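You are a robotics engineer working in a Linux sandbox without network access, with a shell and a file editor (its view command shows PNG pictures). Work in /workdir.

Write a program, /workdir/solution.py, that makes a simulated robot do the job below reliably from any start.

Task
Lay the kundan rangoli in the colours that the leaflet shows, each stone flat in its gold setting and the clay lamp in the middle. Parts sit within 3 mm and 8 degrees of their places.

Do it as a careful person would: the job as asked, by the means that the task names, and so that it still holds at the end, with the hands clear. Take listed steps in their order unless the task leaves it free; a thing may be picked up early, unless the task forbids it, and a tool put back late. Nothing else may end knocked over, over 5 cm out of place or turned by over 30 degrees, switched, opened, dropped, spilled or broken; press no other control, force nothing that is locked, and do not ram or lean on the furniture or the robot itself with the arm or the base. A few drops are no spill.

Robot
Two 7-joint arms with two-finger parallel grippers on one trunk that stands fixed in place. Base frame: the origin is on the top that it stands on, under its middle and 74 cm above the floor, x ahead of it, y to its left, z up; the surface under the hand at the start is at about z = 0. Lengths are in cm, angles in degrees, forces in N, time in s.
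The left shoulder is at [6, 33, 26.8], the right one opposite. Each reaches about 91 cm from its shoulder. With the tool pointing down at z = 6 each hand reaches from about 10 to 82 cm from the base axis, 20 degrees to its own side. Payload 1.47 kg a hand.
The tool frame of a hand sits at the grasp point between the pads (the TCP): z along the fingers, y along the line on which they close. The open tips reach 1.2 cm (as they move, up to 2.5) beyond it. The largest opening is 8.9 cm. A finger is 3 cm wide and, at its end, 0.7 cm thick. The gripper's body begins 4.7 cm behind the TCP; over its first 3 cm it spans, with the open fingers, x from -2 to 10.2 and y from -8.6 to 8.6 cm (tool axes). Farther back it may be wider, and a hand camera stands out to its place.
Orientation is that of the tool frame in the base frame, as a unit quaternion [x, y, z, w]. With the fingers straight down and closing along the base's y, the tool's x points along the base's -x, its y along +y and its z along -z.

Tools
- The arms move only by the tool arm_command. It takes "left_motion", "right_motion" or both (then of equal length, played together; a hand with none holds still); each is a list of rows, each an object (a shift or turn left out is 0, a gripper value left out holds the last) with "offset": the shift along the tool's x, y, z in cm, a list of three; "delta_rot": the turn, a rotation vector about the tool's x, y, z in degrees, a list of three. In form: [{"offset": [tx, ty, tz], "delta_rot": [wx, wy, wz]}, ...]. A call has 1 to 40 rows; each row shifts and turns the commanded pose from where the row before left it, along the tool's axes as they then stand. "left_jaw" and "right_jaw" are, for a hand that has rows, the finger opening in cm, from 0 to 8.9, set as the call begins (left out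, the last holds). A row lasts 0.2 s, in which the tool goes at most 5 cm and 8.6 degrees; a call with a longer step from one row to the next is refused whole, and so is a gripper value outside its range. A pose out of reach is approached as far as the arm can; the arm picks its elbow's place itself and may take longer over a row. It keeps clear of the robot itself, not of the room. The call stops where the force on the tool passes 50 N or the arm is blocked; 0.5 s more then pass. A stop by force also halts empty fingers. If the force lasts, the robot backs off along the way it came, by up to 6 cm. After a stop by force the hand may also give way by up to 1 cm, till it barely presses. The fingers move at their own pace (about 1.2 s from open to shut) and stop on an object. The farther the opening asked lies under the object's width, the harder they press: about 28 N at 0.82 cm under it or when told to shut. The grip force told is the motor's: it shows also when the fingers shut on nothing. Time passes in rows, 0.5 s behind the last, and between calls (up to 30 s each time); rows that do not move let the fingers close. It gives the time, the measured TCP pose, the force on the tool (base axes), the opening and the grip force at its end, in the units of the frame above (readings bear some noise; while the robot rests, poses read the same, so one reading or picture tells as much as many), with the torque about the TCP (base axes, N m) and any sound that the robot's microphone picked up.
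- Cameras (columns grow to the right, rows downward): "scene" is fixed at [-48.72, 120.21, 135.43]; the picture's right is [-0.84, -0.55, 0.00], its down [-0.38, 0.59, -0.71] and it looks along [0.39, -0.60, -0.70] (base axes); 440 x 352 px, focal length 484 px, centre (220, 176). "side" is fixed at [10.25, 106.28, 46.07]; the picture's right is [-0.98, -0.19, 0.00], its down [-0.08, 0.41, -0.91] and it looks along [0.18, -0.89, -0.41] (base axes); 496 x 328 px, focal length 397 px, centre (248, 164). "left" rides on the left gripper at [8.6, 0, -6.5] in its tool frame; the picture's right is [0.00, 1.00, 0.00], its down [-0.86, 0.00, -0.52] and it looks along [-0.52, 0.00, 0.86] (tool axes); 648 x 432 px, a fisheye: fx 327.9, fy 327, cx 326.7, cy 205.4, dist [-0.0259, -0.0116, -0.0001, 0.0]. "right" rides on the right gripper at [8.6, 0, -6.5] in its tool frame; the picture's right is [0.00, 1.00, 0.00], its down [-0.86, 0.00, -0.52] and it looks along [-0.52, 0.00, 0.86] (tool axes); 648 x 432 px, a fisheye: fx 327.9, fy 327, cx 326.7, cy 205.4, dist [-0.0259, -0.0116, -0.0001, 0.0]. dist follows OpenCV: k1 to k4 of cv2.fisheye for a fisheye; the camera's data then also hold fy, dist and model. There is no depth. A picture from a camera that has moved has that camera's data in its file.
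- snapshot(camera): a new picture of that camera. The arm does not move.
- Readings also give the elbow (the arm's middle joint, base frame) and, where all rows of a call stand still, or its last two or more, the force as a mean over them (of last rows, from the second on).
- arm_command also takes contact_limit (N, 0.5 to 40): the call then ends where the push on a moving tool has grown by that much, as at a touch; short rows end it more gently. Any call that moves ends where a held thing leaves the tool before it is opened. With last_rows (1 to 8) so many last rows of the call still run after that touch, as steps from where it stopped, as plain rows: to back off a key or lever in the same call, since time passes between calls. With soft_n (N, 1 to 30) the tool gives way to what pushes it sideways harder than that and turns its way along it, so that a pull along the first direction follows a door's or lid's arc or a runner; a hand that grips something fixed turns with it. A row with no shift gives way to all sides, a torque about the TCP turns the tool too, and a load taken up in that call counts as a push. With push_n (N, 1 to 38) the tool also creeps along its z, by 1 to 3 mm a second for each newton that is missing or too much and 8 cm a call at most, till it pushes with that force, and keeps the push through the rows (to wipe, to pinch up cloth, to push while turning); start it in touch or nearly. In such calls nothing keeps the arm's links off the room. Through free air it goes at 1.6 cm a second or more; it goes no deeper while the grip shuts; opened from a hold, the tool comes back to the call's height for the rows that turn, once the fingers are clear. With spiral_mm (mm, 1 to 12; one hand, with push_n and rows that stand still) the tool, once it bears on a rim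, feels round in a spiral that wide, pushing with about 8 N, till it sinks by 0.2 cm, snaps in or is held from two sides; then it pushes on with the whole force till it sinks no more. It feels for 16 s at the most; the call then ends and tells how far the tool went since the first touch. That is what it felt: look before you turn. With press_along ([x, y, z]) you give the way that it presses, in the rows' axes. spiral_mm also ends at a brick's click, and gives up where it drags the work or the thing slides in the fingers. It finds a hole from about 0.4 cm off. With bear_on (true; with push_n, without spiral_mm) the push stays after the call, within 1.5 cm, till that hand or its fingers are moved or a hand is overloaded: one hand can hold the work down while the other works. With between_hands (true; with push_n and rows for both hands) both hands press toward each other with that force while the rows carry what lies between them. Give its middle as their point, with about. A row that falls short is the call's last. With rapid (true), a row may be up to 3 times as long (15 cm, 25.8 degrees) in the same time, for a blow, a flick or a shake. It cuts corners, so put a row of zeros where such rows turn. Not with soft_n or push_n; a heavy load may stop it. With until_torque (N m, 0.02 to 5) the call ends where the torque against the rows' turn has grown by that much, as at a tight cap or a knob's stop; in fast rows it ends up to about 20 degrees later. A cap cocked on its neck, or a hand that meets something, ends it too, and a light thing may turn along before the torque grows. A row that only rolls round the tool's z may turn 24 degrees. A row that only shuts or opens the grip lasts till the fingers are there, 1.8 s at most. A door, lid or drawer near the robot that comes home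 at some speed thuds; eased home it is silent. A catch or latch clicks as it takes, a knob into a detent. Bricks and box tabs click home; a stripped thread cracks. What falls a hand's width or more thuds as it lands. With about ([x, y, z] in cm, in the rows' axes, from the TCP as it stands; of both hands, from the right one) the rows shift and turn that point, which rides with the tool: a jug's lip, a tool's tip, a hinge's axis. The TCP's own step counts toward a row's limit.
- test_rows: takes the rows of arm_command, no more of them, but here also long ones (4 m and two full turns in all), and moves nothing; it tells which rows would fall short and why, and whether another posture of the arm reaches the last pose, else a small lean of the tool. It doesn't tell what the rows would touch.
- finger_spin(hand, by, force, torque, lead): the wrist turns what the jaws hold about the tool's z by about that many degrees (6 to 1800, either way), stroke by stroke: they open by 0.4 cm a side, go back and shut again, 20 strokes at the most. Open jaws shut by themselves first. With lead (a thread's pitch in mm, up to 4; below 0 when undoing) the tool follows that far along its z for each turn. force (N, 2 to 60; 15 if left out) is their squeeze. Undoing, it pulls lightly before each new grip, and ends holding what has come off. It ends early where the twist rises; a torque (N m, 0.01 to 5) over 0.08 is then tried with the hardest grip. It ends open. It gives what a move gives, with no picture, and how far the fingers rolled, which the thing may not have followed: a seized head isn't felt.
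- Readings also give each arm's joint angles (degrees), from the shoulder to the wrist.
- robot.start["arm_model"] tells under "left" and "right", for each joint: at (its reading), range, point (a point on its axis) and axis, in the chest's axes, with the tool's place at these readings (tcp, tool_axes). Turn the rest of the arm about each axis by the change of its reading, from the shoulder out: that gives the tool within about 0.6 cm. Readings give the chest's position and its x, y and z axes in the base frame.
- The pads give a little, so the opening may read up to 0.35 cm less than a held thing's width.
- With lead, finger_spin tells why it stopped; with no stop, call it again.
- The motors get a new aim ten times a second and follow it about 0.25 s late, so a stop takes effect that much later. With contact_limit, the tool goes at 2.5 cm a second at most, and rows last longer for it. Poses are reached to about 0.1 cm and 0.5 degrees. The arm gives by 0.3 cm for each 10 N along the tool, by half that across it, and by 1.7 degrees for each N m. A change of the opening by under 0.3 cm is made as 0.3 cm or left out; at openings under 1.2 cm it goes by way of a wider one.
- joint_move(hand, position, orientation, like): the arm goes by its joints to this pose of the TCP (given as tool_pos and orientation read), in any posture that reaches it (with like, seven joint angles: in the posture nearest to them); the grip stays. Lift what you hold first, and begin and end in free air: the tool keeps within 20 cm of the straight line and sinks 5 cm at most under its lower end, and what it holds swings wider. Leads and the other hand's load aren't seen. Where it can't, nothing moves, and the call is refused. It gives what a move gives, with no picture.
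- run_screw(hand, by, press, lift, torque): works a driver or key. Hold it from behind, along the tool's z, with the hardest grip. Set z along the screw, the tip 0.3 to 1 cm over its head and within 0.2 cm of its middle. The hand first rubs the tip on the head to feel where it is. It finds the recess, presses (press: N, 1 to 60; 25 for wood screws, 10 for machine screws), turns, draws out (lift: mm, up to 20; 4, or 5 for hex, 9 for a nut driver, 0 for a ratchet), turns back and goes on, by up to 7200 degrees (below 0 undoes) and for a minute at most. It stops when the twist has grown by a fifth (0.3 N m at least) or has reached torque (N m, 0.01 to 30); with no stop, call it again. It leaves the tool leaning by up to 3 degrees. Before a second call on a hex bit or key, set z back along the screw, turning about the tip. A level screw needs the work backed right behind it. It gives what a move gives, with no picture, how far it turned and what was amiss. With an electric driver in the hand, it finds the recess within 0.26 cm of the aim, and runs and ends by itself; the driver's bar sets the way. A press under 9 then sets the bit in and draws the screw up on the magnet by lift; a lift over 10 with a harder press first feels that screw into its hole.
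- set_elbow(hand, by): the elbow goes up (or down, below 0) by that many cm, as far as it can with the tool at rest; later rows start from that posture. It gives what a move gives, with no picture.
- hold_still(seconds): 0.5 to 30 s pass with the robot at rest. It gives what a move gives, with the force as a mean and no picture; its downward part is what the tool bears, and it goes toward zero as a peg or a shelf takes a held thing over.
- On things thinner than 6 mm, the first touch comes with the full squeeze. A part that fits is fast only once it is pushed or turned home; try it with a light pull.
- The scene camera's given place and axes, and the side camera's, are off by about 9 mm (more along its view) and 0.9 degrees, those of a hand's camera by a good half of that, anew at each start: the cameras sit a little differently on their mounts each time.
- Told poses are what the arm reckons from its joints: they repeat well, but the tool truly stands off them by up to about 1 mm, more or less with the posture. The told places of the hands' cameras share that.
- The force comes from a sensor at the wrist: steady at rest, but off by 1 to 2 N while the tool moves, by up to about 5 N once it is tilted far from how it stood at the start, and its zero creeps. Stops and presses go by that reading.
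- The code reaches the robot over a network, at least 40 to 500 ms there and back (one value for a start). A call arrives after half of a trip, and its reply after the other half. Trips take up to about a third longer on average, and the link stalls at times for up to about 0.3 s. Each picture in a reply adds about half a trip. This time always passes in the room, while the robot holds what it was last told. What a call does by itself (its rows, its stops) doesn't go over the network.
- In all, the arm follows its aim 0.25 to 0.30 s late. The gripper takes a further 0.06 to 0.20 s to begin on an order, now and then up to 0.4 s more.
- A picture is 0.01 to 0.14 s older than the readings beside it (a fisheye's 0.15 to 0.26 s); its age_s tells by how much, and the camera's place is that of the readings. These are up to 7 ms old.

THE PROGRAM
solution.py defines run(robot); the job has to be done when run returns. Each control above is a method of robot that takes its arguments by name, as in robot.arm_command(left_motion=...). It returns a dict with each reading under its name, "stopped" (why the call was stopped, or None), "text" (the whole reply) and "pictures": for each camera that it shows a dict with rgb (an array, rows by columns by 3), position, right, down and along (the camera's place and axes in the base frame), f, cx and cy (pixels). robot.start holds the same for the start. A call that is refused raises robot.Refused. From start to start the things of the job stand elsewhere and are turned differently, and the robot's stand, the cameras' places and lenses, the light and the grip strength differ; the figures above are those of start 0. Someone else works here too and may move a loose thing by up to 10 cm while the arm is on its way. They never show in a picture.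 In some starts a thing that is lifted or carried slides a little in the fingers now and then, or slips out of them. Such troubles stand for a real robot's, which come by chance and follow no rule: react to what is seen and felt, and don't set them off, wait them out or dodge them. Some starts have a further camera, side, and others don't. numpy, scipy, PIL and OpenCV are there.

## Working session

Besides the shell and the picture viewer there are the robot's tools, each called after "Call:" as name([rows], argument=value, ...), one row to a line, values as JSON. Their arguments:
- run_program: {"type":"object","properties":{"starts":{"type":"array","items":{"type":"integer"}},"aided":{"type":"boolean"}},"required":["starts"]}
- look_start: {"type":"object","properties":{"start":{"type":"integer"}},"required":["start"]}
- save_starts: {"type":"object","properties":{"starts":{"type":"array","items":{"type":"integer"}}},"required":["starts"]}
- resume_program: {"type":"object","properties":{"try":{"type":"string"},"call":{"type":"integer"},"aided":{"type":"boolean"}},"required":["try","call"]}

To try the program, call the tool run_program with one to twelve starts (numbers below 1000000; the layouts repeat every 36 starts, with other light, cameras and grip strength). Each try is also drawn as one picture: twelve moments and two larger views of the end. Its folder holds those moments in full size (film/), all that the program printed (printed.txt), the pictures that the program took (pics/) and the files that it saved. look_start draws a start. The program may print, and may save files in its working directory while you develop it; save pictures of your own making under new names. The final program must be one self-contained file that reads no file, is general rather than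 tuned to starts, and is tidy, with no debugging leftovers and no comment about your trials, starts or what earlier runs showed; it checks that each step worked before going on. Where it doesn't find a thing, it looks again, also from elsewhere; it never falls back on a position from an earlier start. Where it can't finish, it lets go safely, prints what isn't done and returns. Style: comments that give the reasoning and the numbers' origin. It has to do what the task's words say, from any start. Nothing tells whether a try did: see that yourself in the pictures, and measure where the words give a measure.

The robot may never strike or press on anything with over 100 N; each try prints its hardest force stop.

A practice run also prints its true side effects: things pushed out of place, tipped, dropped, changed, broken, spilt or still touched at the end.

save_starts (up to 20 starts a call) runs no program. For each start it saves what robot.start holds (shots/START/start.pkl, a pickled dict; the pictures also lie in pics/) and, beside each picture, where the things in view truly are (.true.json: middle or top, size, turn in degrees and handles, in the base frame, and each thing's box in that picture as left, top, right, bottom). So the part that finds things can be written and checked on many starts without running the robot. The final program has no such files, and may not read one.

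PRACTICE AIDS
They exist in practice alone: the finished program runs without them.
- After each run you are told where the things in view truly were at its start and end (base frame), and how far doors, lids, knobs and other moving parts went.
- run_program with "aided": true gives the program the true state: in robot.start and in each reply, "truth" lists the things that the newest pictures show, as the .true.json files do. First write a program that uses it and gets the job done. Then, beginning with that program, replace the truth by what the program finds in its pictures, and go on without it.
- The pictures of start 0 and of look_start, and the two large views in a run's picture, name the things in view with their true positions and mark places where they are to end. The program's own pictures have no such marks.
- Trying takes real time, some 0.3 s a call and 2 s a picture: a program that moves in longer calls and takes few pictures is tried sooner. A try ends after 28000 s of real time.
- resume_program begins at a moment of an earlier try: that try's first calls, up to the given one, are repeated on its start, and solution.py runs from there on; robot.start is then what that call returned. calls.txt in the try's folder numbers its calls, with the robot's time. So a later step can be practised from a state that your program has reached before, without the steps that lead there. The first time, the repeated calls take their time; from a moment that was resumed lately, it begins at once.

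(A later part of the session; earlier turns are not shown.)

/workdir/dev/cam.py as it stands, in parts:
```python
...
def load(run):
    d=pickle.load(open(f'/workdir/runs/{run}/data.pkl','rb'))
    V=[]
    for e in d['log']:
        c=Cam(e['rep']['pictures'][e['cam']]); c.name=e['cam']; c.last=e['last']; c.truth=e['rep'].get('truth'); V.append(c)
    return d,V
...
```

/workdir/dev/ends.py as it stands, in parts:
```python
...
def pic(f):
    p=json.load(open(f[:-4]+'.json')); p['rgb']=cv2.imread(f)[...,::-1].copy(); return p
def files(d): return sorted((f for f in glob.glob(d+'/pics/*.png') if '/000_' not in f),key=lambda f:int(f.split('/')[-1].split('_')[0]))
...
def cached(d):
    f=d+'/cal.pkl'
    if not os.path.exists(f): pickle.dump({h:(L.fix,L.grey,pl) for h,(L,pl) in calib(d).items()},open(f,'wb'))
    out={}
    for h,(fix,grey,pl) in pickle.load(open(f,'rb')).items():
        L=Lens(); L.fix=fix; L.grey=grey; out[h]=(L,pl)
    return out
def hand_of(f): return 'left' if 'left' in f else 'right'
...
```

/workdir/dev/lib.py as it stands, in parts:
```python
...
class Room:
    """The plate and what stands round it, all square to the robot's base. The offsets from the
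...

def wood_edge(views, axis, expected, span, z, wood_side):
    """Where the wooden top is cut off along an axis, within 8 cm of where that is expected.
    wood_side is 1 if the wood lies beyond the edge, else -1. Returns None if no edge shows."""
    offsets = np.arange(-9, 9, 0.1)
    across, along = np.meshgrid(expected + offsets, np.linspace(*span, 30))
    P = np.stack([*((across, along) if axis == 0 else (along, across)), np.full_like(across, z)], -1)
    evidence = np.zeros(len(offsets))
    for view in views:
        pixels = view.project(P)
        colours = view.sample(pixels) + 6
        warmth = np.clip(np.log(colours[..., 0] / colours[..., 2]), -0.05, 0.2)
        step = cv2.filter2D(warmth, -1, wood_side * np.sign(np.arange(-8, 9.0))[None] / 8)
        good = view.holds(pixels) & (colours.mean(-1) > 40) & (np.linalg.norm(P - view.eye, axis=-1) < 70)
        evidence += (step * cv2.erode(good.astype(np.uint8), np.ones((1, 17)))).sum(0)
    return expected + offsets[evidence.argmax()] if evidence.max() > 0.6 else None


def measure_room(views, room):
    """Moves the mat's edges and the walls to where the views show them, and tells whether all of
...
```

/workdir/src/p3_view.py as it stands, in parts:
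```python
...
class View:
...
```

```bash
cd /workdir
cd dev && python3 ends.py 037 | cut -c1-62 && python3 -c "
import cv2; im=cv2.imread('/workdir/tmp/ends.png'); cv2.imwrite('/workdir/tmp/ends.png',cv2.resize(im,None,fx=.7,fy=.7,interpolation=cv2.INTER_AREA))"; cat /workdir/src/p2_room.py; grep -v "snapshot$\|arm_command$\|joint_move$" /workdir/runs/037_start358/calls.txt | head
```

```text
037_start325 582_left.png lamp off 0.05 score 0.97 grey [1.17 
037_start328 574_left.png lamp off 0.05 score 0.97 grey [1.12 
037_start331 572_left.png lamp off 0.07 score 0.98 grey [1.19 
037_start334 500_left.png lamp off 0.05 score 0.98 grey [1.22 
037_start337 524_left.png lamp off 0.03 score 0.97 grey [1.19 
037_start340 613_left.png lamp off 0.06 score 0.97 grey [1.17 
037_start343 658_right.png lamp off 0.05 score 0.98 grey [1.17
037_start346 536_left.png lamp off 0.03 score 0.97 grey [1.21 
037_start349 511_left.png lamp off 0.01 score 0.97 grey [1.17 
037_start352 547_left.png lamp off 0.01 score 0.98 grey [1.2  
037_start355 525_left.png lamp off 0.01 score 0.98 grey [1.14 
037_start358 569_left.png lamp off 0.08 score 0.98 grey [1.14 


# ---------------------------------------------------------------------------------------------
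# Shapes of the robot and the room, as balls and distance functions. The robot keeps clear only
# of itself, and the wall on the right is within reach of the elbow.
# ---------------------------------------------------------------------------------------------
def balls(capsules, spacing=0.8):
    """Rows (x, y, z, radius) along capsules (end, end, radius), spaced by a share of the radius."""
    rows = []
    for a, b, r in capsules:
        n = int(np.ceil(np.linalg.norm(np.subtract(b, a)) / (spacing * r))) + 1
        rows += [(*p, r) for p in np.linspace(a, b, n)]
    return np.array(rows)


# Outlines of the links as the cameras show them, in the frame of the arm straight up.
LINK_BALLS = [balls(c) for c in (
    [((0, 0, -24), (0, 0, -12), 4.7), ((-7, -1.5, -24), (-7, 1.5, -24), 2.0), ((0, 0, -25), (0, 0, -25), 6.3),
     ((0, 0, -20), (0, 0, -20), 5.8), ((0, 0, -16), (0, 0, -16), 5.2)],
    [((0, 0, -8.5), (0, 0, 0), 4.7), ((0, 3.5, 0), (0, 6, 0), 4.8)],
    [((0, 8.5, 0), (0, 8.5, 12), 4.8), ((0, 5, 12), (0, 0, 12), 4.8), ((0, 0, 15), (0, 0, 18), 4.5)],
    [((1.5, 0, 21), (5.25, 0, 29.3), 4.5), ((5.25, -3, 29.3), (5.25, -6, 29.3), 4.4)],
    [((5.25, -8, 29.3), (-2.5, -8, 39), 4.3), ((-2.5, -4, 39), (-2.5, 0, 39.5), 4.4),
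     ((-2.5, 0, 43), (-2.5, 0, 46), 4.1)],
    [((-2.5, 0, 49), (-2.5, 0, 51), 4.0), ((-2.5, -3, 54), (-2.5, -6.5, 63.55), 3.7)],
    [((-2.5, -3.5, 63.55), (-2.5, 2, 63.55), 4.0), ((-6, 0, 63.55), (-6, 0, 63.55), 4.0),
     ((-10.1, 0, 62), (-10.1, 0, 71), 4.1)],
)]
LINK_OF_BALL = np.concatenate([[k] * len(b) for k, b in enumerate(LINK_BALLS)])
LINK_RADII = np.concatenate([b[:, 3] for b in LINK_BALLS])
# The camera mast between the arms: foot, bracket, pole.
MAST_BALLS = balls([((0, 0, 0), (0, 0, 5), 4.5), ((6, 0, 10), (-8, 0, 10), 3.0),
                    ((0, 0, 12), (-17, 0, 80), 2.5), ((-12, 0, 92), (0, 0, 100), 7.0)])
# What the robot's own check adds to the gripper, opposite the camera.
BACK_OF_HAND = balls([((-4.2, 0, -7), (-4.2, 0, -14), 3.0)])
WIDEST = 8.9
FINGER_WIDTH = 3.0


def tip_reach(opening):
    """How far the finger tips stand beyond the TCP: they swing on 5.5 cm links."""
    return 2.5 - 5.5 + np.sqrt(5.5 ** 2 - (opening / 2 - 0.9) ** 2)


@cache
def body_balls(opening):
    """The gripper behind its fingers, in the tool frame: wrist, housing, camera and knuckles."""
    parts = [((0, 0, -10), (0, 0, -15), 4.2), ((0, -4, -16), (0, 4, -16), 1.8),
             ((-4.2, 0, -9), (-4.2, 0, -12), 1.8), ((0, -3.5, -7), (0, 3.5, -7), 2.3),
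             ((9.3, 0, -7.8), (9.3, 0, -7.8), 2.3), ((8, 0, -9), (3.7, 0, -12), 1.1)]
    for s in (1, -1):
        knuckle = (0, s * (4.8 + opening / 3), -3.45 - 0.35 * opening)
        parts += [((0, s * (opening / 2 + 1.3), tip_reach(opening) - 5.2), knuckle, 1.3),
                  (knuckle, (0, s * 4.5, -9), 1.3)]
    return balls(parts, 1.0)


def finger_points(opening):
    """Points on the last 3 cm of both fingers, which thicken from 0.7 cm at their ends."""
    across = np.linspace(-FINGER_WIDTH / 2, FINGER_WIDTH / 2, 7)
    return np.array([(x, s * (opening / 2 + out), tip_reach(opening) - up) for x in across for s in (1, -1)
                     for out, up in ((0, 0), (0.7, 0), (0, 1), (0.85, 1), (1.0, 2), (1.15, 3))])


def hand_balls(opening):
    y, z = opening / 2, tip_reach(opening)
    fingers = [((x, s * (y + 0.4), z - 0.6), (x, s * (y + 0.7), z - 4), 0.9) for x in (-0.9, 0.9) for s in (1, -1)]
    return np.vstack([body_balls(opening), balls(fingers, 1.3)])


def arm_points(hand, q):
    """Centres of the link balls, and the tool's pose, in the base frame."""
    frames = link_frames(q)
    points = np.concatenate([carry(T, b[:, :3]) for T, b in zip(frames, LINK_BALLS)], -2)
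    return points * ([1, -1, 1] if hand == "left" else 1), mirrored(hand, frames[-1])


def gaps(points, radii, others, other_radii):
    """Smallest gap from each ball (..., n) to the other balls (..., m)."""
    square = ((points ** 2).sum(-1)[..., None] + (others ** 2).sum(-1)[..., None, :]
              - 2 * points @ np.swapaxes(others, -1, -2))
    return (np.sqrt(np.maximum(square, 0)) - other_radii).min(-1) - radii


def outside(excess):
    """Distance to a box or wedge, from the distances to its faces (last axis)."""
    return np.linalg.norm(np.maximum(excess, 0), axis=-1) + np.minimum(excess.max(-1), 0)


def to_cylinder(P, centre, radius, top):
    return outside(np.stack([np.linalg.norm(P[..., :2] - centre, axis=-1) - radius, P[..., 2] - top], -1))


def to_columns(P):
    return to_cylinder(np.abs(P), np.abs(SHOULDER[:2]), 4.7, SHOULDER[2])


def to_feet(tools, opening):
    """How far the finger tips are from a bulge round each column's foot, which the robot keeps
    them out of (mapped with test_rows to 0.4 cm)."""
    P = carry(tools, np.array([[0, s * (opening / 2 + 0.35), tip_reach(opening) - 1.0] for s in (1, -1)]))
    x, y, z = P[..., 0] - np.clip(P[..., 0], 3.5, 7.65), np.abs(P[..., 1]) - 33.0, P[..., 2] - 5.6
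    return np.sqrt(x * x + y * y + z * z).min(-1) - 8.6


# Measured by touch and with the calibrated hand cameras.
LEAFLET_SLOPE = np.radians(60.0)
LEAFLET_SIZE = (42.0, 29.7)  # A3
MAT_TOP = 0.9
PLATE_TOP, PLATE_RADIUS = 1.86, 14.5
RIM_HEIGHT = 0.3  # of the gold settings


class Room:
    """The plate and what stands round it, all square to the robot's base. The offsets from the
    plate tell where to look, and what to keep clear of until measure_room and read_leaflet have
    found where things are."""

    def __init__(self, plate):
        self.plate = plate
        x, y = plate[:2, 3]
        self.right_wall, self.front_wall = y - 69.0, x + 38.5
        self.leaflet_foot = np.array([x + 18.4, y])  # the middle of the sheet's lower edge
        self.mat = [x - 15.5, x + 16.5, y - 41.0, y + 41.0]  # x from, x to, y from, y to

    def to_walls(self, P):
        return np.minimum(P[..., 1] - self.right_wall, self.front_wall - P[..., 0])

    def to_leaflet(self, P):
        """The sheet and the prop behind it, taken as one wedge up to the wall."""
        x, y, z = P[..., 0] - self.leaflet_foot[0], P[..., 1] - self.leaflet_foot[1], P[..., 2]
        face = np.maximum(z * np.cos(LEAFLET_SLOPE) - x * np.sin(LEAFLET_SLOPE),
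                          z - LEAFLET_SIZE[1] * np.sin(LEAFLET_SLOPE) - 0.5)
        return outside(np.stack([face, np.abs(y) - LEAFLET_SIZE[0] / 2], -1))

    def to_mat(self, P):
        x0, x1, y0, y1 = self.mat
        return outside(np.stack([np.abs(P[..., 0] - (x0 + x1) / 2) - (x1 - x0) / 2,
                                 np.abs(P[..., 1] - (y0 + y1) / 2) - (y1 - y0) / 2,
                                 P[..., 2] - MAT_TOP], -1))

    def to_ground(self, P, rims=RIM_HEIGHT):
        """Distance to whatever a part can lie on: table, mat, plate and the arms' flanges."""
        return np.minimum.reduce([
            P[..., 2], self.to_mat(P), to_cylinder(P, self.plate[:2, 3], PLATE_RADIUS, PLATE_TOP + rims),
            to_cylinder(np.abs(P), np.abs(SHOULDER[:2]), 6.3, 1.2)])

    def level_at(self, place):
        """Height of the ground under a point."""
        if np.linalg.norm(place[:2] - self.plate[:2, 3]) < PLATE_RADIUS:
            return PLATE_TOP
        return MAT_TOP if self.to_mat(place * [1, 1, 0]) < 0 else 0.0

    def on_table(self, place):
        """The table ends 7 cm behind the robot's middle and 60 cm to the left of the plate's."""
        return place[0] > -7.5 and place[1] < self.plate[1, 3] + 62 and self.to_walls(place) > 0

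    def in_sight(self, eyes, target, margin=2.0):
        """Whether neither the leaflet nor the mast nor an arm's column hides the target."""
        P = np.linspace(eyes, np.broadcast_to(target, eyes.shape), 40, axis=-2)
        clear = np.minimum.reduce([self.to_leaflet(P), gaps(P, 0, MAST_BALLS[:, :3], MAST_BALLS[:, 3]), to_columns(P)])
        return clear.min(-1) > np.clip(clear[..., -1] - 0.3, 0, margin)


OVER_PARTS = 6.5  # 1.8 cm over the highest thing, the lamp's wick on the plate


class Space:
    """Clearance of one arm while the other stands still. Each figure has its safety margin taken
    off, so that anything over 0 is free. load: a ball round what the hand holds, or None."""

    def __init__(self, room, hand, other_q, opening, load=None):
        self.room, self.hand, self.opening = room, hand, opening
        self.gripper = hand_balls(opening) if load is None else np.vstack([hand_balls(opening), load])
        self.hull = np.vstack([body_balls(opening), BACK_OF_HAND])
        points, tool = arm_points(other_than(hand), other_q)
        wide = hand_balls(WIDEST)
        self.others = np.vstack([points, carry(tool, wide[:, :3])])
        self.other_radii = np.concatenate([LINK_RADII, wide[:, 3]])

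    def headroom(self, tools):
        """How far the whole hand is over whatever lies on the table."""
        return (carry(tools, self.gripper[:, :3])[..., 2] - self.gripper[:, 3]).min(-1) - OVER_PARTS

    def way_down(self, tools):
        """Chains (..., 3, 4, 4) that come down on the tool poses from over all parts: first along
        the fingers, which keeps clear of tall things, and then as steeply as they fit. The steep
        bit is higher than a stone, except under the bulge of a column's foot."""
        across, ahead = tools[..., :3, 1], tools[..., :3, 2]
        up = UP - across * across[..., 2:]
        lack = np.maximum(0.8 - self.headroom(tools), 0)[..., None]
        steep = np.where(to_feet(tools, self.opening) < 1.6, 0.4, 2.8)[..., None]
        near = shifted(tools, up * np.minimum(lack, steep) / np.maximum(up[..., 2:], 0.4))
        far = shifted(near, ahead * np.maximum(lack - steep, 0) / np.minimum(ahead[..., 2:], -0.4))
        return np.stack([far, near, tools], -3)

    def of_hand(self, tools):
        """The margins go by how well each thing is known: the walls to 1 cm, the leaflet to 3 mm."""
        P, r = carry(tools, self.gripper[:, :3]), self.gripper[:, 3]
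        room = np.minimum.reduce([
            self.room.to_walls(P) - r - 2.0, self.room.to_leaflet(P) - r - 0.7,
            gaps(P, r, MAST_BALLS[:, :3], MAST_BALLS[:, 3]) - 0.7, to_columns(P) - r - 1.5,
            gaps(P, r, self.others, self.other_radii) - 1.5]).min(-1)
        return np.minimum(room, to_feet(tools, self.opening) - 0.15)

    def of_arm(self, q):
        points, tools = arm_points(self.hand, q)

        def links(first, last):
            pick = (LINK_OF_BALL >= first) & (LINK_OF_BALL <= last)
            return points[..., pick, :], LINK_RADII[pick]
        P, r = links(1, 6)
        hand = carry(tools, self.hull[:, :3]), self.hull[:, 3]
        distances = [self.room.to_walls(P) - r - 3.0, self.room.to_leaflet(P) - r - 2.0,
                     P[..., 2] - r - OVER_PARTS, gaps(P, r, MAST_BALLS[:, :3], MAST_BALLS[:, 3]) - 2.0,
                     gaps(P, r, self.others, self.other_radii) - 3.0,
                     # Much nearer to itself than this, the arm refuses to go (by test_rows).
                     gaps(*links(5, 6), *links(0, 2)) - 3.2, gaps(*links(4, 4), *links(0, 1)) - 0.5,
                     gaps(*hand, *links(0, 1)) - 2.1, gaps(*hand, *links(2, 4)) - 1.2]
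        return np.minimum(np.concatenate(distances, -1).min(-1), self.of_hand(tools))

    def passable(self, a, b, floor):
        q = np.linspace(a, b, int((np.abs(b - a) * JOINT_LEVERS).sum() / 170) + 3)  # steps of 3 cm
        return self.headroom(tool_pose(self.hand, q)).min() >= 0 and self.of_arm(q).min() >= floor

    def route(self, start, goal, rng):
        """Postures to go through, straight, or over a raised middle, or by two trees grown together."""
        # An end that is itself inside a margin may be left or reached at that clearance.
        floor = min(0.0, self.of_arm(np.array([start, goal])).min() - 0.2)
        if self.passable(start, goal, floor):
            return [goal]
        for lift in (2, 5, 10, 18):
            middle = (start + goal) / 2
            ends = tool_pose(self.hand, np.array([start, goal]))
            over = tool_pose(self.hand, middle)
            over[2, 3] = ends[:, 2, 3].mean() + lift
            middle = follow(self.hand, middle, over)[0]
            if joint_slack(middle) > 5 and self.passable(start, middle, floor) and self.passable(middle, goal, floor):
                return [middle, goal]
        trees = [[[start]], [[goal]]]
        for attempt in range(600):
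            grown, other = trees[attempt % 2], trees[1 - attempt % 2]
            spread = 8 + attempt / 5
            aim = start + rng.random() * (goal - start) + rng.normal(0, spread, 7)
            branch = min(grown, key=lambda path: effort(path[-1], aim))
            step = branch[-1] + (aim - branch[-1]) * min(1, 60 / effort(branch[-1], aim))
            step = np.clip(step, Q_MIN + 8, Q_MAX - 8)
            if not self.passable(branch[-1], step, floor):
                continue
            grown.append(branch + [step])
            meeting = min(other, key=lambda path: effort(path[-1], step))
            if self.passable(step, meeting[-1], floor):
                path = grown[-1] + meeting[::-1]
                return self.shortened(path if attempt % 2 == 0 else path[::-1], floor)
        return None

    def shortened(self, path, floor):
        kept, i = [], 0
        while i < len(path) - 1:
            i = next(j for j in range(len(path) - 1, i, -1)
                     if j == i + 1 or self.passable(path[i], path[j], floor))
            kept.append(path[i])
        return kept


# How far (cm) each joint is from the farthest thing that it swings, roughly.
JOINT_LEVERS = np.array([60.0, 60, 50, 50, 28, 28, 10])


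def effort(a, b):
    return np.sqrt((((b - a) * JOINT_LEVERS / 60) ** 2).sum(-1))


def awkwardness(q):
    """Cost of a posture: best with the elbow up and bent, the wrist straight and no joint near its end."""
    return (25 * (1 - np.cos(np.radians(q[..., 1]))) + np.abs(q[..., 2]) / 8 + np.abs(q[..., 4]) / 8
            + np.maximum(55 - q[..., 3], 0) / 2 + 2 * np.maximum(15 - joint_slack(q), 0))
```

View /workdir/tmp/ends.png

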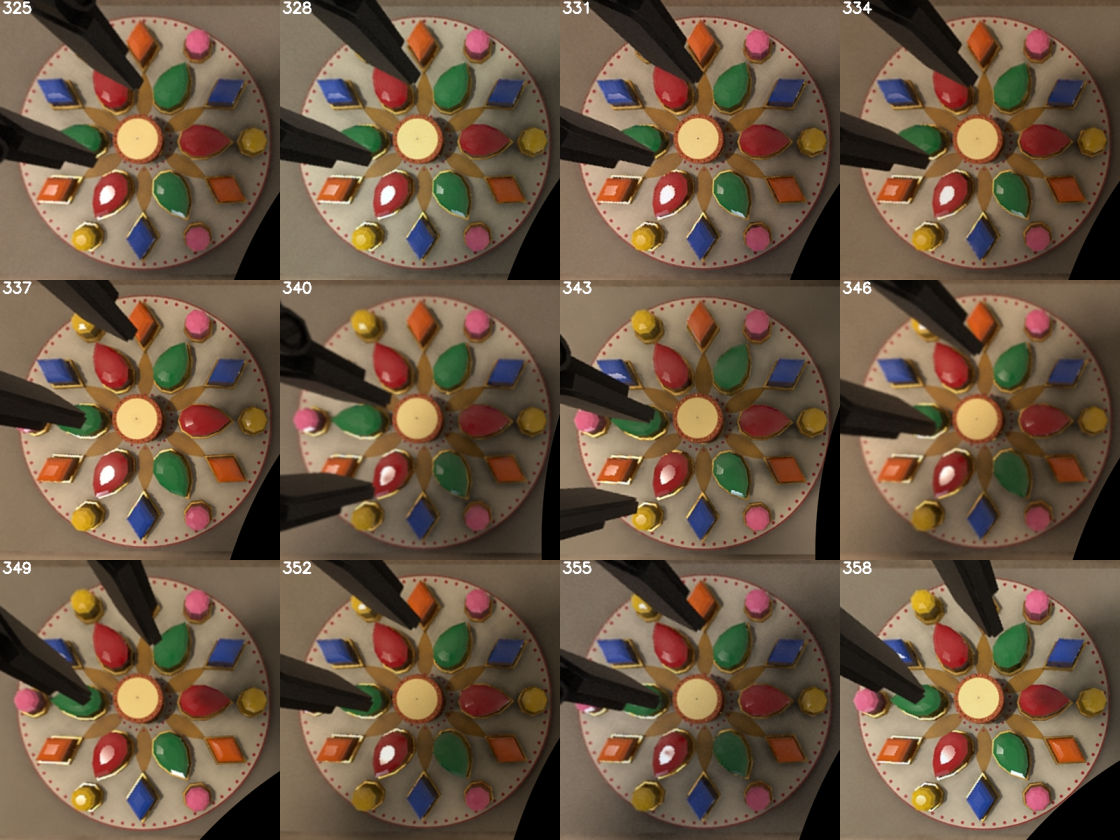

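```bash
cd /workdir && cat src/p6_arms.py
```

```text
# ---------------------------------------------------------------------------------------------
# Moving and looking. One arm works while the other is parked. Between places an arm goes by its
# joints, high over the parts; near them it goes in straight lines and stops at a touch.
# ---------------------------------------------------------------------------------------------
class Setback(Exception):
    """A step did not work; what it was about is looked at afresh."""


TROUBLES = Setback, ValueError, IndexError, cv2.error  # the others from a fit with nothing to go on
CAMERA_AT, CAMERA_TILT = np.array([8.6, 0, -6.5]), 31.2  # in the tool's frame, by the robot's data
PARKED = np.array([0.0, -20, 0, 85, 0, 50])  # joints 1 to 6: upright, the hand 50 cm over the table
SQUEEZE = 0.7  # of the arm's margins may be given up where nothing else reaches
STILL = {"offset": [0.0, 0.0, 0.0]}


def rows_between(start, goal, stride):
    """Rows of arm_command for a straight line, with strides of at most that many cm. A row may
    turn by 8.6 degrees, and 32 rows leave room for some more in a call of 40."""
    spin = Rotation.from_matrix(start[:3, :3].T @ goal[:3, :3]).as_rotvec(degrees=True)
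    way = start[:3, :3].T @ (goal[:3, 3] - start[:3, 3])
    n = int(min(32, max(np.linalg.norm(way) / stride, np.linalg.norm(spin) / 8) + 1))
    return [{"offset": Rotation.from_rotvec(-k * spin / n, degrees=True).apply(way / n).tolist(),
             "delta_rot": (spin / n).tolist()} for k in range(n)]


class Arms:
    def __init__(self, robot):
        self.robot, self.now = robot, robot.start
        # Until the plate is found, a room straight ahead keeps the hands off the table's far half.
        self.room = Room(frame(p=[30, 0, PLATE_TOP]))
        self.lens = {hand: Lens() for hand in HANDS}
        self.mounts = {hand: [] for hand in HANDS}
        self.load = {hand: None for hand in HANDS}  # balls round what a hand holds
        self.parked = set()
        self.rng = np.random.default_rng(0)

    def tool(self, hand):
        return frame(Rotation.from_quat(self.now[hand + "_orientation"]).as_matrix(), self.now[hand + "_tool_pos"])

    def joints(self, hand):
        return np.array(self.now[hand + "_joint angles"])

    def opening(self, hand):
        return self.now[hand + "_grip_width"]

    def space(self, hand, opening=None, load=None):
        """For plans, the other arm is taken as parked: it will be before this one moves."""
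        other = other_than(hand)
        other_q = self.joints(other) if other in self.parked else np.append(PARKED, 0)
        return Space(self.room, hand, other_q, opening or self.opening(hand), self.load[hand] if load is None else load)

    def command(self, hand, rows, jaw=None, **options):
        """Returns whether the call was stopped."""
        if jaw is not None:
            options[hand + "_jaw"] = float(np.clip(jaw, 0, WIDEST))
        try:
            self.now = self.robot.arm_command(**{hand + "_motion": rows}, **options)
        except self.robot.Refused as refusal:
            raise Setback(f"a move was refused: {refusal}") from None
        self.parked.discard(hand)
        return self.now["stopped"] is not None

    def line(self, hand, goal, start=None, stride=2.5, jaw=None, **options):
        start = self.tool(hand) if start is None else start
        return self.command(hand, rows_between(start, goal, stride), jaw, **options)

    def rise(self, hand, jaw=None):
        """Back up till the hand is over everything; with jaw, the fingers go there first."""
        space, rows = self.space(hand, jaw), [STILL] * 6 * (jaw is not None)
        for held_back in range(4):
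            tool = start = self.tool(hand)
            if held_back:
                # Right at a column the robot refuses even to go up, but not to go outward.
                column = SHOULDER * [1, -np.sign(tool[1, 3]), 0]
                start = shifted(tool, unit((tool[:3, 3] - column) * [1, 1, 0]) + 0.7 * UP)
                rows = rows_between(tool, start, 0.5)
            far, near, _ = space.way_down(start)
            if far[2, 3] - tool[2, 3] > 0.5:
                rows = rows + rows_between(start, near, 0.6) + rows_between(near, far, 2.0)
            if not rows or self.command(hand, rows, jaw) or space.headroom(self.tool(hand)) > 0:
                return

    def travel(self, hand, goal):
        """To a posture by the joints, with the other arm out of the way."""
        self.park(other_than(hand))
        self.by_joints(hand, goal)

    def by_joints(self, hand, goal):
        self.rise(hand)
        space = Space(self.room, hand, self.joints(other_than(hand)), self.opening(hand), self.load[hand])
        path = space.route(self.joints(hand), goal, self.rng)
        if path is None:
            raise Setback("no free way for the arm")
        self.parked.discard(hand)
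        for q in path:
            self.swing(hand, q)

    def swing(self, hand, q, splits=4):
        """One straight move in joint space. The robot refuses those that swing the tool far out or
        down, or goes to another posture instead; their parts keep to the same checked way."""
        start = self.joints(hand)
        way = tool_pose(hand, np.linspace(start, q, 12))
        places = way[:, :3, 3]
        bow = gaps(places, 0, np.linspace(places[0], places[-1], 30), 0).max()
        sag = places[[0, -1], 2].min() - places[:, 2].min()
        if splits == 0 or (bow < 15 and sag < 3.5):  # joint_move allows 20 and 5
            try:
                self.now = self.robot.joint_move(
                    hand=hand, position=places[-1].tolist(), like=q.tolist(),
                    orientation=Rotation.from_matrix(way[-1, :3, :3]).as_quat().tolist())
                if np.linalg.norm(self.tool(hand)[:3, 3] - places[-1]) > 1.0:
                    raise Setback(f"the arm did not arrive: {self.now['stopped']}")
                return
            except self.robot.Refused as refusal:
                if splits == 0:
                    raise Setback(f"a move was refused: {refusal}") from None
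        for part in ((start + q) / 2, q):
            self.swing(hand, part, splits - 1)

    def park(self, hand):
        if hand not in self.parked:
            self.by_joints(hand, np.append(PARKED, np.clip(self.joints(hand)[6], -160, 160)))
            self.parked.add(hand)

    def posture_for(self, hand, chains, costs, space, start=None):
        """The best of some chains (n, k, 4, 4) of tool poses: the first is reached by the joints,
        the others follow in straight lines. Returns (cost, index, first posture), or None."""
        start = self.joints(hand) if start is None else start
        usable = np.flatnonzero((space.headroom(chains[:, 0]) > 0.3) & (space.of_hand(chains).min(-1) > 0))
        q, index = postures(hand, chains[usable, 0], 8)
        index = usable[index]
        total = costs[index] + awkwardness(q) + 0.12 * effort(start, q)
        order, best = np.argsort(total)[:4000], None
        for batch in (order[i:i + 80] for i in range(0, len(order), 80)):
            if best and best[0] < total[batch[0]]:
                break
            end = q[batch]
            free = np.minimum(space.of_arm(end), joint_slack(end) - 5)
            for k in range(1, chains.shape[1]):
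                if free.max() > -SQUEEZE:
                    end, miss = follow(hand, end, chains[index[batch], k])
                    free = np.minimum.reduce([free, space.of_arm(end), joint_slack(end) - 5, 5 - 30 * miss])
            tightness = 5 * np.maximum(2.5 - free, 0) + 100 * np.maximum(-free, 0)
            score = np.where(free > -SQUEEZE, total[batch] + tightness, np.inf)
            if score.min() < (best[0] if best else np.inf):
                best = score.min(), index[batch[score.argmin()]], q[batch[score.argmin()]]
        return best

    def look(self, hand):
        """A view from where the hand is. Its tool is the tool's pose, worked out from the camera's:
        that is told without noise."""
        time.sleep(0.15)  # the picture is up to 0.26 s old, and the arm has only just come to rest
        view = View(self.robot.snapshot(camera=hand)["pictures"][hand], self.lens[hand])
        mounts = self.mounts[hand]
        if len(mounts) < 8:
            mounts.append(inverse(self.tool(hand)) @ view.told)
        mount = np.mean(mounts, 0)
        view.tool = view.told @ inverse(frame(Rotation.from_matrix(mount[:3, :3]).as_matrix(), mount[:3, 3]))
        return view

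    def vantage(self, hand, target, eyes, aside=38):
        """The best posture that has the camera at one of the eyes and the target well in view:
        at most aside degrees off the picture's middle, and clear of the fingers in its lower part."""
        eyes = eyes[self.room.in_sight(eyes, target)]
        turns = pointing_down(np.zeros(3), *np.meshgrid(np.arange(0, 360, 20), [-30, -15, 0, 12, 25])).reshape(-1, 4, 4)
        tools = frame(turns[:, :3, :3], eyes[:, None] - turns[:, :3, :3] @ CAMERA_AT).reshape(-1, 4, 4)
        x, y, z = (carry(inverse(tools), target[None])[:, 0] - CAMERA_AT).T
        down = np.degrees(np.arctan2(-x, z)) - CAMERA_TILT
        side = np.degrees(np.arctan2(np.abs(y), np.hypot(x, z)))
        good = (side < aside) & (down > -min(aside, 21)) & (down < 4)
        costs = (side + 180 - tilt_of(tools)) / 8
        return self.posture_for(hand, tools[good, None], costs[good], self.space(hand))

    def look_at(self, hand, target, eyes, aside=38):
        """A view of the target from one of the eyes, or None if the arm reaches none of them."""
        best = self.vantage(hand, target, eyes, aside)
        if best is None:
            return None
        self.travel(hand, best[2])
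        return self.look(hand)


def eyes_round(target, out, up, directions=range(0, 360, 30)):
    """Places for the camera, out from and up over the target."""
    return target + turn("z", list(directions)) @ [out, 0, up]
```

```bash
cd /workdir && python3 -c "
import json;print(list(json.load(open('runs/037_start358/pics/569_left.json'))))"; head -3 runs/037_start358/calls.txt; cd dev; python3 - <<'E'
from ends import *
d='/workdir/runs/037_start358'; C=cached(d); fs=files(d)
room=Room(C['left'][1]); V=[View(pic(f),C[hand_of(f)][0]) for f in fs[:23]]
print([hand_of(f)[0] for f in fs[:23]], 'expected',room.right_wall)
measure_room(V[:11],room); print('after left',room.right_wall); measure_room(V[:17],room); print(room.right_wall); measure_room(V[:21],room); print('wall',room.right_wall,room.front_wall,np.array(room.mat))
calls=[l.split() for l in open(d+'/calls.txt') if l[0].isdigit()]
print(' '.join(c[3][0]+(c[0] if int(c[0])%20==0 else '') for c in calls[250:]).replace(' ',''))
E
grep -h "OFF" /workdir/runs/03[56]*/log.txt | sed 's/.*OFF//' | sort -rn | head -8; grep -h "blocked" /workdir/runs/0[23]*/log.txt | sed 's/.*STOP//' | cut -c1-70 | sort | uniq -c
```

```text
['position', 'right', 'down', 'along', 'f', 'cx', 'cy', 'fy', 'dist', 'model', 'age_s']
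1 2.2 s arm_command
2 2.6 s snapshot
3 5.1 s joint_move
['l', 'l', 'l', 'l', 'l', 'l', 'l', 'l', 'l', 'l', 'l', 'r', 'r', 'r', 'r', 'r', 'r', 'r', 'r', 'r', 'r', 'r', 'r'] expected -51.99584980050268
after left -51.99584980050268
-51.99584980050268
wall -52.695849800502714 74.18901725984949 [ 18.99  50.99 -24.    58.  ]
aajsjsjsas260ajsasasasjsjsjsasajs280asasasasasasasasjjsj300sjsasajsjsjsasajsasa320sasjsjjjjjjjjjsjjjsj340jsasajjjsasasasjsjsj360sasajsasasasjsjsjsas380ajsasasasjjjjsjsjsas400ajsasasasasjsjsjsasa420jjsaajjsjsjsasajsasa440sasasasjsjsjsasajsas460asasjsjsjsjsasajjsaa480jjsjsjsasajsasasasas500asasasasasjsjsj
 121 [108. -31.  26. 161.  -0.  70. 148.] [125. -86.  16. 160.  28.  53. 144.] [173. -50.   5. 134. 147. -52.  23.]
 113 [-25. -14.  -3. 154.  -1.  40. -57.] [ 24.   7.   5. 131.  -1.  43. 158.] [ -6.  -4.   5. 143.  -0.  41.  45.]
 73 [  6. -15.   8. 155.   4.  40.   6.] [  24.   -2.    7.  142.    0.   40. -122.] [ 17.  -9.   5. 149.   1.  40. -49.]
 35 [ 24.  -6.   2. 134.   0.  51.  46.] [ 63.   0. -32. 140.   0.  40. -66.] [ 28.   0.   3. 140.   0.  40. -66.]
 27 [ 32.  -2.  -7. 141.  -0.  41.  86.] [   7.   -1.   21.  142.    1.   39. -146.] [  34.   -1.   -6.  142.   -0.   39. -146.]
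 26 [-14.  -4. -13. 144.  -2.  40.  62.] [ 80.  -1. -25. 141.  -1.  40.  86.] [ 54.  -1.   1. 141.  -0.  40.  85.]
 26 [ 49.  -6.   1. 146.  -0.  41. -50.] [ 78.  -2. -33. 142.  -1.  39.  46.] [ 52.  -1.  -7. 142.   0.  39.  45.]
 21 [-22.   5.  45. 134.  -6.  42. -34.] [ 15.   2.   3. 136.  -0.  42.  78.] [ -6.   2.  24. 136.  -1.  42.  79.]
```

```bash
cd /workdir && cat build.sh && wc -l src/* solution.py && cat src/p6_arms*
```

```text
#!/bin/bash
cd /workdir; cat src/p*.py > dev/lib.py
[ "$1" = sol ] && cp dev/lib.py solution.py
[ "$1" = dbg ] && cat dev/lib.py dev/hooks.py > solution.py
true
   201 src/p1_kin.py
   277 src/p2_room.py
   119 src/p3_view.py
   347 src/p4_parts.py
   204 src/p5_plate.py
   187 src/p6_arms.py
   194 src/p7_grasp.py
   666 src/p8_job.py
  2195 solution.py
  4390 total


# ---------------------------------------------------------------------------------------------
# Moving and looking. One arm works while the other is parked. Between places an arm goes by its
# joints, high over the parts; near them it goes in straight lines and stops at a touch.
# ---------------------------------------------------------------------------------------------
class Setback(Exception):
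    """A step did not work; what it was about is looked at afresh."""


TROUBLES = Setback, ValueError, IndexError, cv2.error  # the others from a fit with nothing to go on
CAMERA_AT, CAMERA_TILT = np.array([8.6, 0, -6.5]), 31.2  # in the tool's frame, by the robot's data
PARKED = np.array([0.0, -20, 0, 85, 0, 50])  # joints 1 to 6: upright, the hand 50 cm over the table
SQUEEZE = 0.7  # of the arm's margins may be given up where nothing else reaches
STILL = {"offset": [0.0, 0.0, 0.0]}


def rows_between(start, goal, stride):
    """Rows of arm_command for a straight line, with strides of at most that many cm. A row may
    turn by 8.6 degrees, and 32 rows leave room for some more in a call of 40."""
    spin = Rotation.from_matrix(start[:3, :3].T @ goal[:3, :3]).as_rotvec(degrees=True)
    way = start[:3, :3].T @ (goal[:3, 3] - start[:3, 3])
    n = int(min(32, max(np.linalg.norm(way) / stride, np.linalg.norm(spin) / 8) + 1))
    return [{"offset": Rotation.from_rotvec(-k * spin / n, degrees=True).apply(way / n).tolist(),
             "delta_rot": (spin / n).tolist()} for k in range(n)]


class Arms:
    def __init__(self, robot):
        self.robot, self.now = robot, robot.start
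        # Until the plate is found, a room straight ahead keeps the hands off the table's far half.
        self.room = Room(frame(p=[30, 0, PLATE_TOP]))
        self.lens = {hand: Lens() for hand in HANDS}
        self.mounts = {hand: [] for hand in HANDS}
        self.load = {hand: None for hand in HANDS}  # balls round what a hand holds
        self.parked = set()
        self.rng = np.random.default_rng(0)

    def tool(self, hand):
        return frame(Rotation.from_quat(self.now[hand + "_orientation"]).as_matrix(), self.now[hand + "_tool_pos"])

    def joints(self, hand):
        return np.array(self.now[hand + "_joint angles"])

    def opening(self, hand):
        return self.now[hand + "_grip_width"]

    def space(self, hand, opening=None, load=None):
        """For plans, the other arm is taken as parked: it will be before this one moves."""
        other = other_than(hand)
        other_q = self.joints(other) if other in self.parked else np.append(PARKED, 0)
        return Space(self.room, hand, other_q, opening or self.opening(hand), self.load[hand] if load is None else load)

    def command(self, hand, rows, jaw=None, **options):
        """Returns whether the call was stopped."""
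        if jaw is not None:
            options[hand + "_jaw"] = float(np.clip(jaw, 0, WIDEST))
        try:
            self.now = self.robot.arm_command(**{hand + "_motion": rows}, **options)
        except self.robot.Refused as refusal:
            raise Setback(f"a move was refused: {refusal}") from None
        self.parked.discard(hand)
        return self.now["stopped"] is not None

    def line(self, hand, goal, start=None, stride=2.5, jaw=None, **options):
        start = self.tool(hand) if start is None else start
        return self.command(hand, rows_between(start, goal, stride), jaw, **options)

    def rise(self, hand, jaw=None):
        """Back up till the hand is over everything; with jaw, the fingers go there first."""
        space, rows = self.space(hand, jaw), [STILL] * 6 * (jaw is not None)
        for held_back in range(4):
            tool = start = self.tool(hand)
            if held_back:
                # Right at a column the robot refuses even to go up, but not to go outward.
                column = SHOULDER * [1, -np.sign(tool[1, 3]), 0]
                start = shifted(tool, unit((tool[:3, 3] - column) * [1, 1, 0]) + 0.7 * UP)
                rows = rows_between(tool, start, 0.5)
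            far, near, _ = space.way_down(start)
            if far[2, 3] - tool[2, 3] > 0.5:
                rows = rows + rows_between(start, near, 0.6) + rows_between(near, far, 2.0)
            if not rows or self.command(hand, rows, jaw) or space.headroom(self.tool(hand)) > 0:
                return

    def travel(self, hand, goal):
        """To a posture by the joints, with the other arm out of the way."""
        self.park(other_than(hand))
        self.by_joints(hand, goal)

    def by_joints(self, hand, goal):
        self.rise(hand)
        space = Space(self.room, hand, self.joints(other_than(hand)), self.opening(hand), self.load[hand])
        path = space.route(self.joints(hand), goal, self.rng)
        if path is None:
            raise Setback("no free way for the arm")
        self.parked.discard(hand)
        for q in path:
            self.swing(hand, q)

    def swing(self, hand, q, splits=4):
        """One straight move in joint space. The robot refuses those that swing the tool far out or
        down, or goes to another posture instead; their parts keep to the same checked way."""
        start = self.joints(hand)
        way = tool_pose(hand, np.linspace(start, q, 12))
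        places = way[:, :3, 3]
        bow = gaps(places, 0, np.linspace(places[0], places[-1], 30), 0).max()
        sag = places[[0, -1], 2].min() - places[:, 2].min()
        if splits == 0 or (bow < 15 and sag < 3.5):  # joint_move allows 20 and 5
            try:
                self.now = self.robot.joint_move(
                    hand=hand, position=places[-1].tolist(), like=q.tolist(),
                    orientation=Rotation.from_matrix(way[-1, :3, :3]).as_quat().tolist())
                if np.linalg.norm(self.tool(hand)[:3, 3] - places[-1]) > 1.0:
                    raise Setback(f"the arm did not arrive: {self.now['stopped']}")
                return
            except self.robot.Refused as refusal:
                if splits == 0:
                    raise Setback(f"a move was refused: {refusal}") from None
        for part in ((start + q) / 2, q):
            self.swing(hand, part, splits - 1)

    def park(self, hand):
        if hand not in self.parked:
            self.by_joints(hand, np.append(PARKED, np.clip(self.joints(hand)[6], -160, 160)))
            self.parked.add(hand)

    def posture_for(self, hand, chains, costs, space, start=None):
        """The best of some chains (n, k, 4, 4) of tool poses: the first is reached by the joints,
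        the others follow in straight lines. Returns (cost, index, first posture), or None."""
        start = self.joints(hand) if start is None else start
        usable = np.flatnonzero((space.headroom(chains[:, 0]) > 0.3) & (space.of_hand(chains).min(-1) > 0))
        q, index = postures(hand, chains[usable, 0], 8)
        index = usable[index]
        total = costs[index] + awkwardness(q) + 0.12 * effort(start, q)
        order, best = np.argsort(total)[:4000], None
        for batch in (order[i:i + 80] for i in range(0, len(order), 80)):
            if best and best[0] < total[batch[0]]:
                break
            end = q[batch]
            free = np.minimum(space.of_arm(end), joint_slack(end) - 5)
            for k in range(1, chains.shape[1]):
                if free.max() > -SQUEEZE:
                    end, miss = follow(hand, end, chains[index[batch], k])
                    free = np.minimum.reduce([free, space.of_arm(end), joint_slack(end) - 5, 5 - 30 * miss])
            tightness = 5 * np.maximum(2.5 - free, 0) + 100 * np.maximum(-free, 0)
            score = np.where(free > -SQUEEZE, total[batch] + tightness, np.inf)
            if score.min() < (best[0] if best else np.inf):
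                best = score.min(), index[batch[score.argmin()]], q[batch[score.argmin()]]
        return best

    def look(self, hand):
        """A view from where the hand is. Its tool is the tool's pose, worked out from the camera's:
        that is told without noise."""
        time.sleep(0.15)  # the picture is up to 0.26 s old, and the arm has only just come to rest
        view = View(self.robot.snapshot(camera=hand)["pictures"][hand], self.lens[hand])
        mounts = self.mounts[hand]
        if len(mounts) < 8:
            mounts.append(inverse(self.tool(hand)) @ view.told)
        mount = np.mean(mounts, 0)
        view.tool = view.told @ inverse(frame(Rotation.from_matrix(mount[:3, :3]).as_matrix(), mount[:3, 3]))
        return view

    def vantage(self, hand, target, eyes, aside=38):
        """The best posture that has the camera at one of the eyes and the target well in view:
        at most aside degrees off the picture's middle, and clear of the fingers in its lower part."""
        eyes = eyes[self.room.in_sight(eyes, target)]
        turns = pointing_down(np.zeros(3), *np.meshgrid(np.arange(0, 360, 20), [-30, -15, 0, 12, 25])).reshape(-1, 4, 4)
        tools = frame(turns[:, :3, :3], eyes[:, None] - turns[:, :3, :3] @ CAMERA_AT).reshape(-1, 4, 4)
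        x, y, z = (carry(inverse(tools), target[None])[:, 0] - CAMERA_AT).T
        down = np.degrees(np.arctan2(-x, z)) - CAMERA_TILT
        side = np.degrees(np.arctan2(np.abs(y), np.hypot(x, z)))
        good = (side < aside) & (down > -min(aside, 21)) & (down < 4)
        costs = (side + 180 - tilt_of(tools)) / 8
        return self.posture_for(hand, tools[good, None], costs[good], self.space(hand))

    def look_at(self, hand, target, eyes, aside=38):
        """A view of the target from one of the eyes, or None if the arm reaches none of them."""
        best = self.vantage(hand, target, eyes, aside)
        if best is None:
            return None
        self.travel(hand, best[2])
        return self.look(hand)


def eyes_round(target, out, up, directions=range(0, 360, 30)):
    """Places for the camera, out from and up over the target."""
    return target + turn("z", list(directions)) @ [out, 0, up]
```

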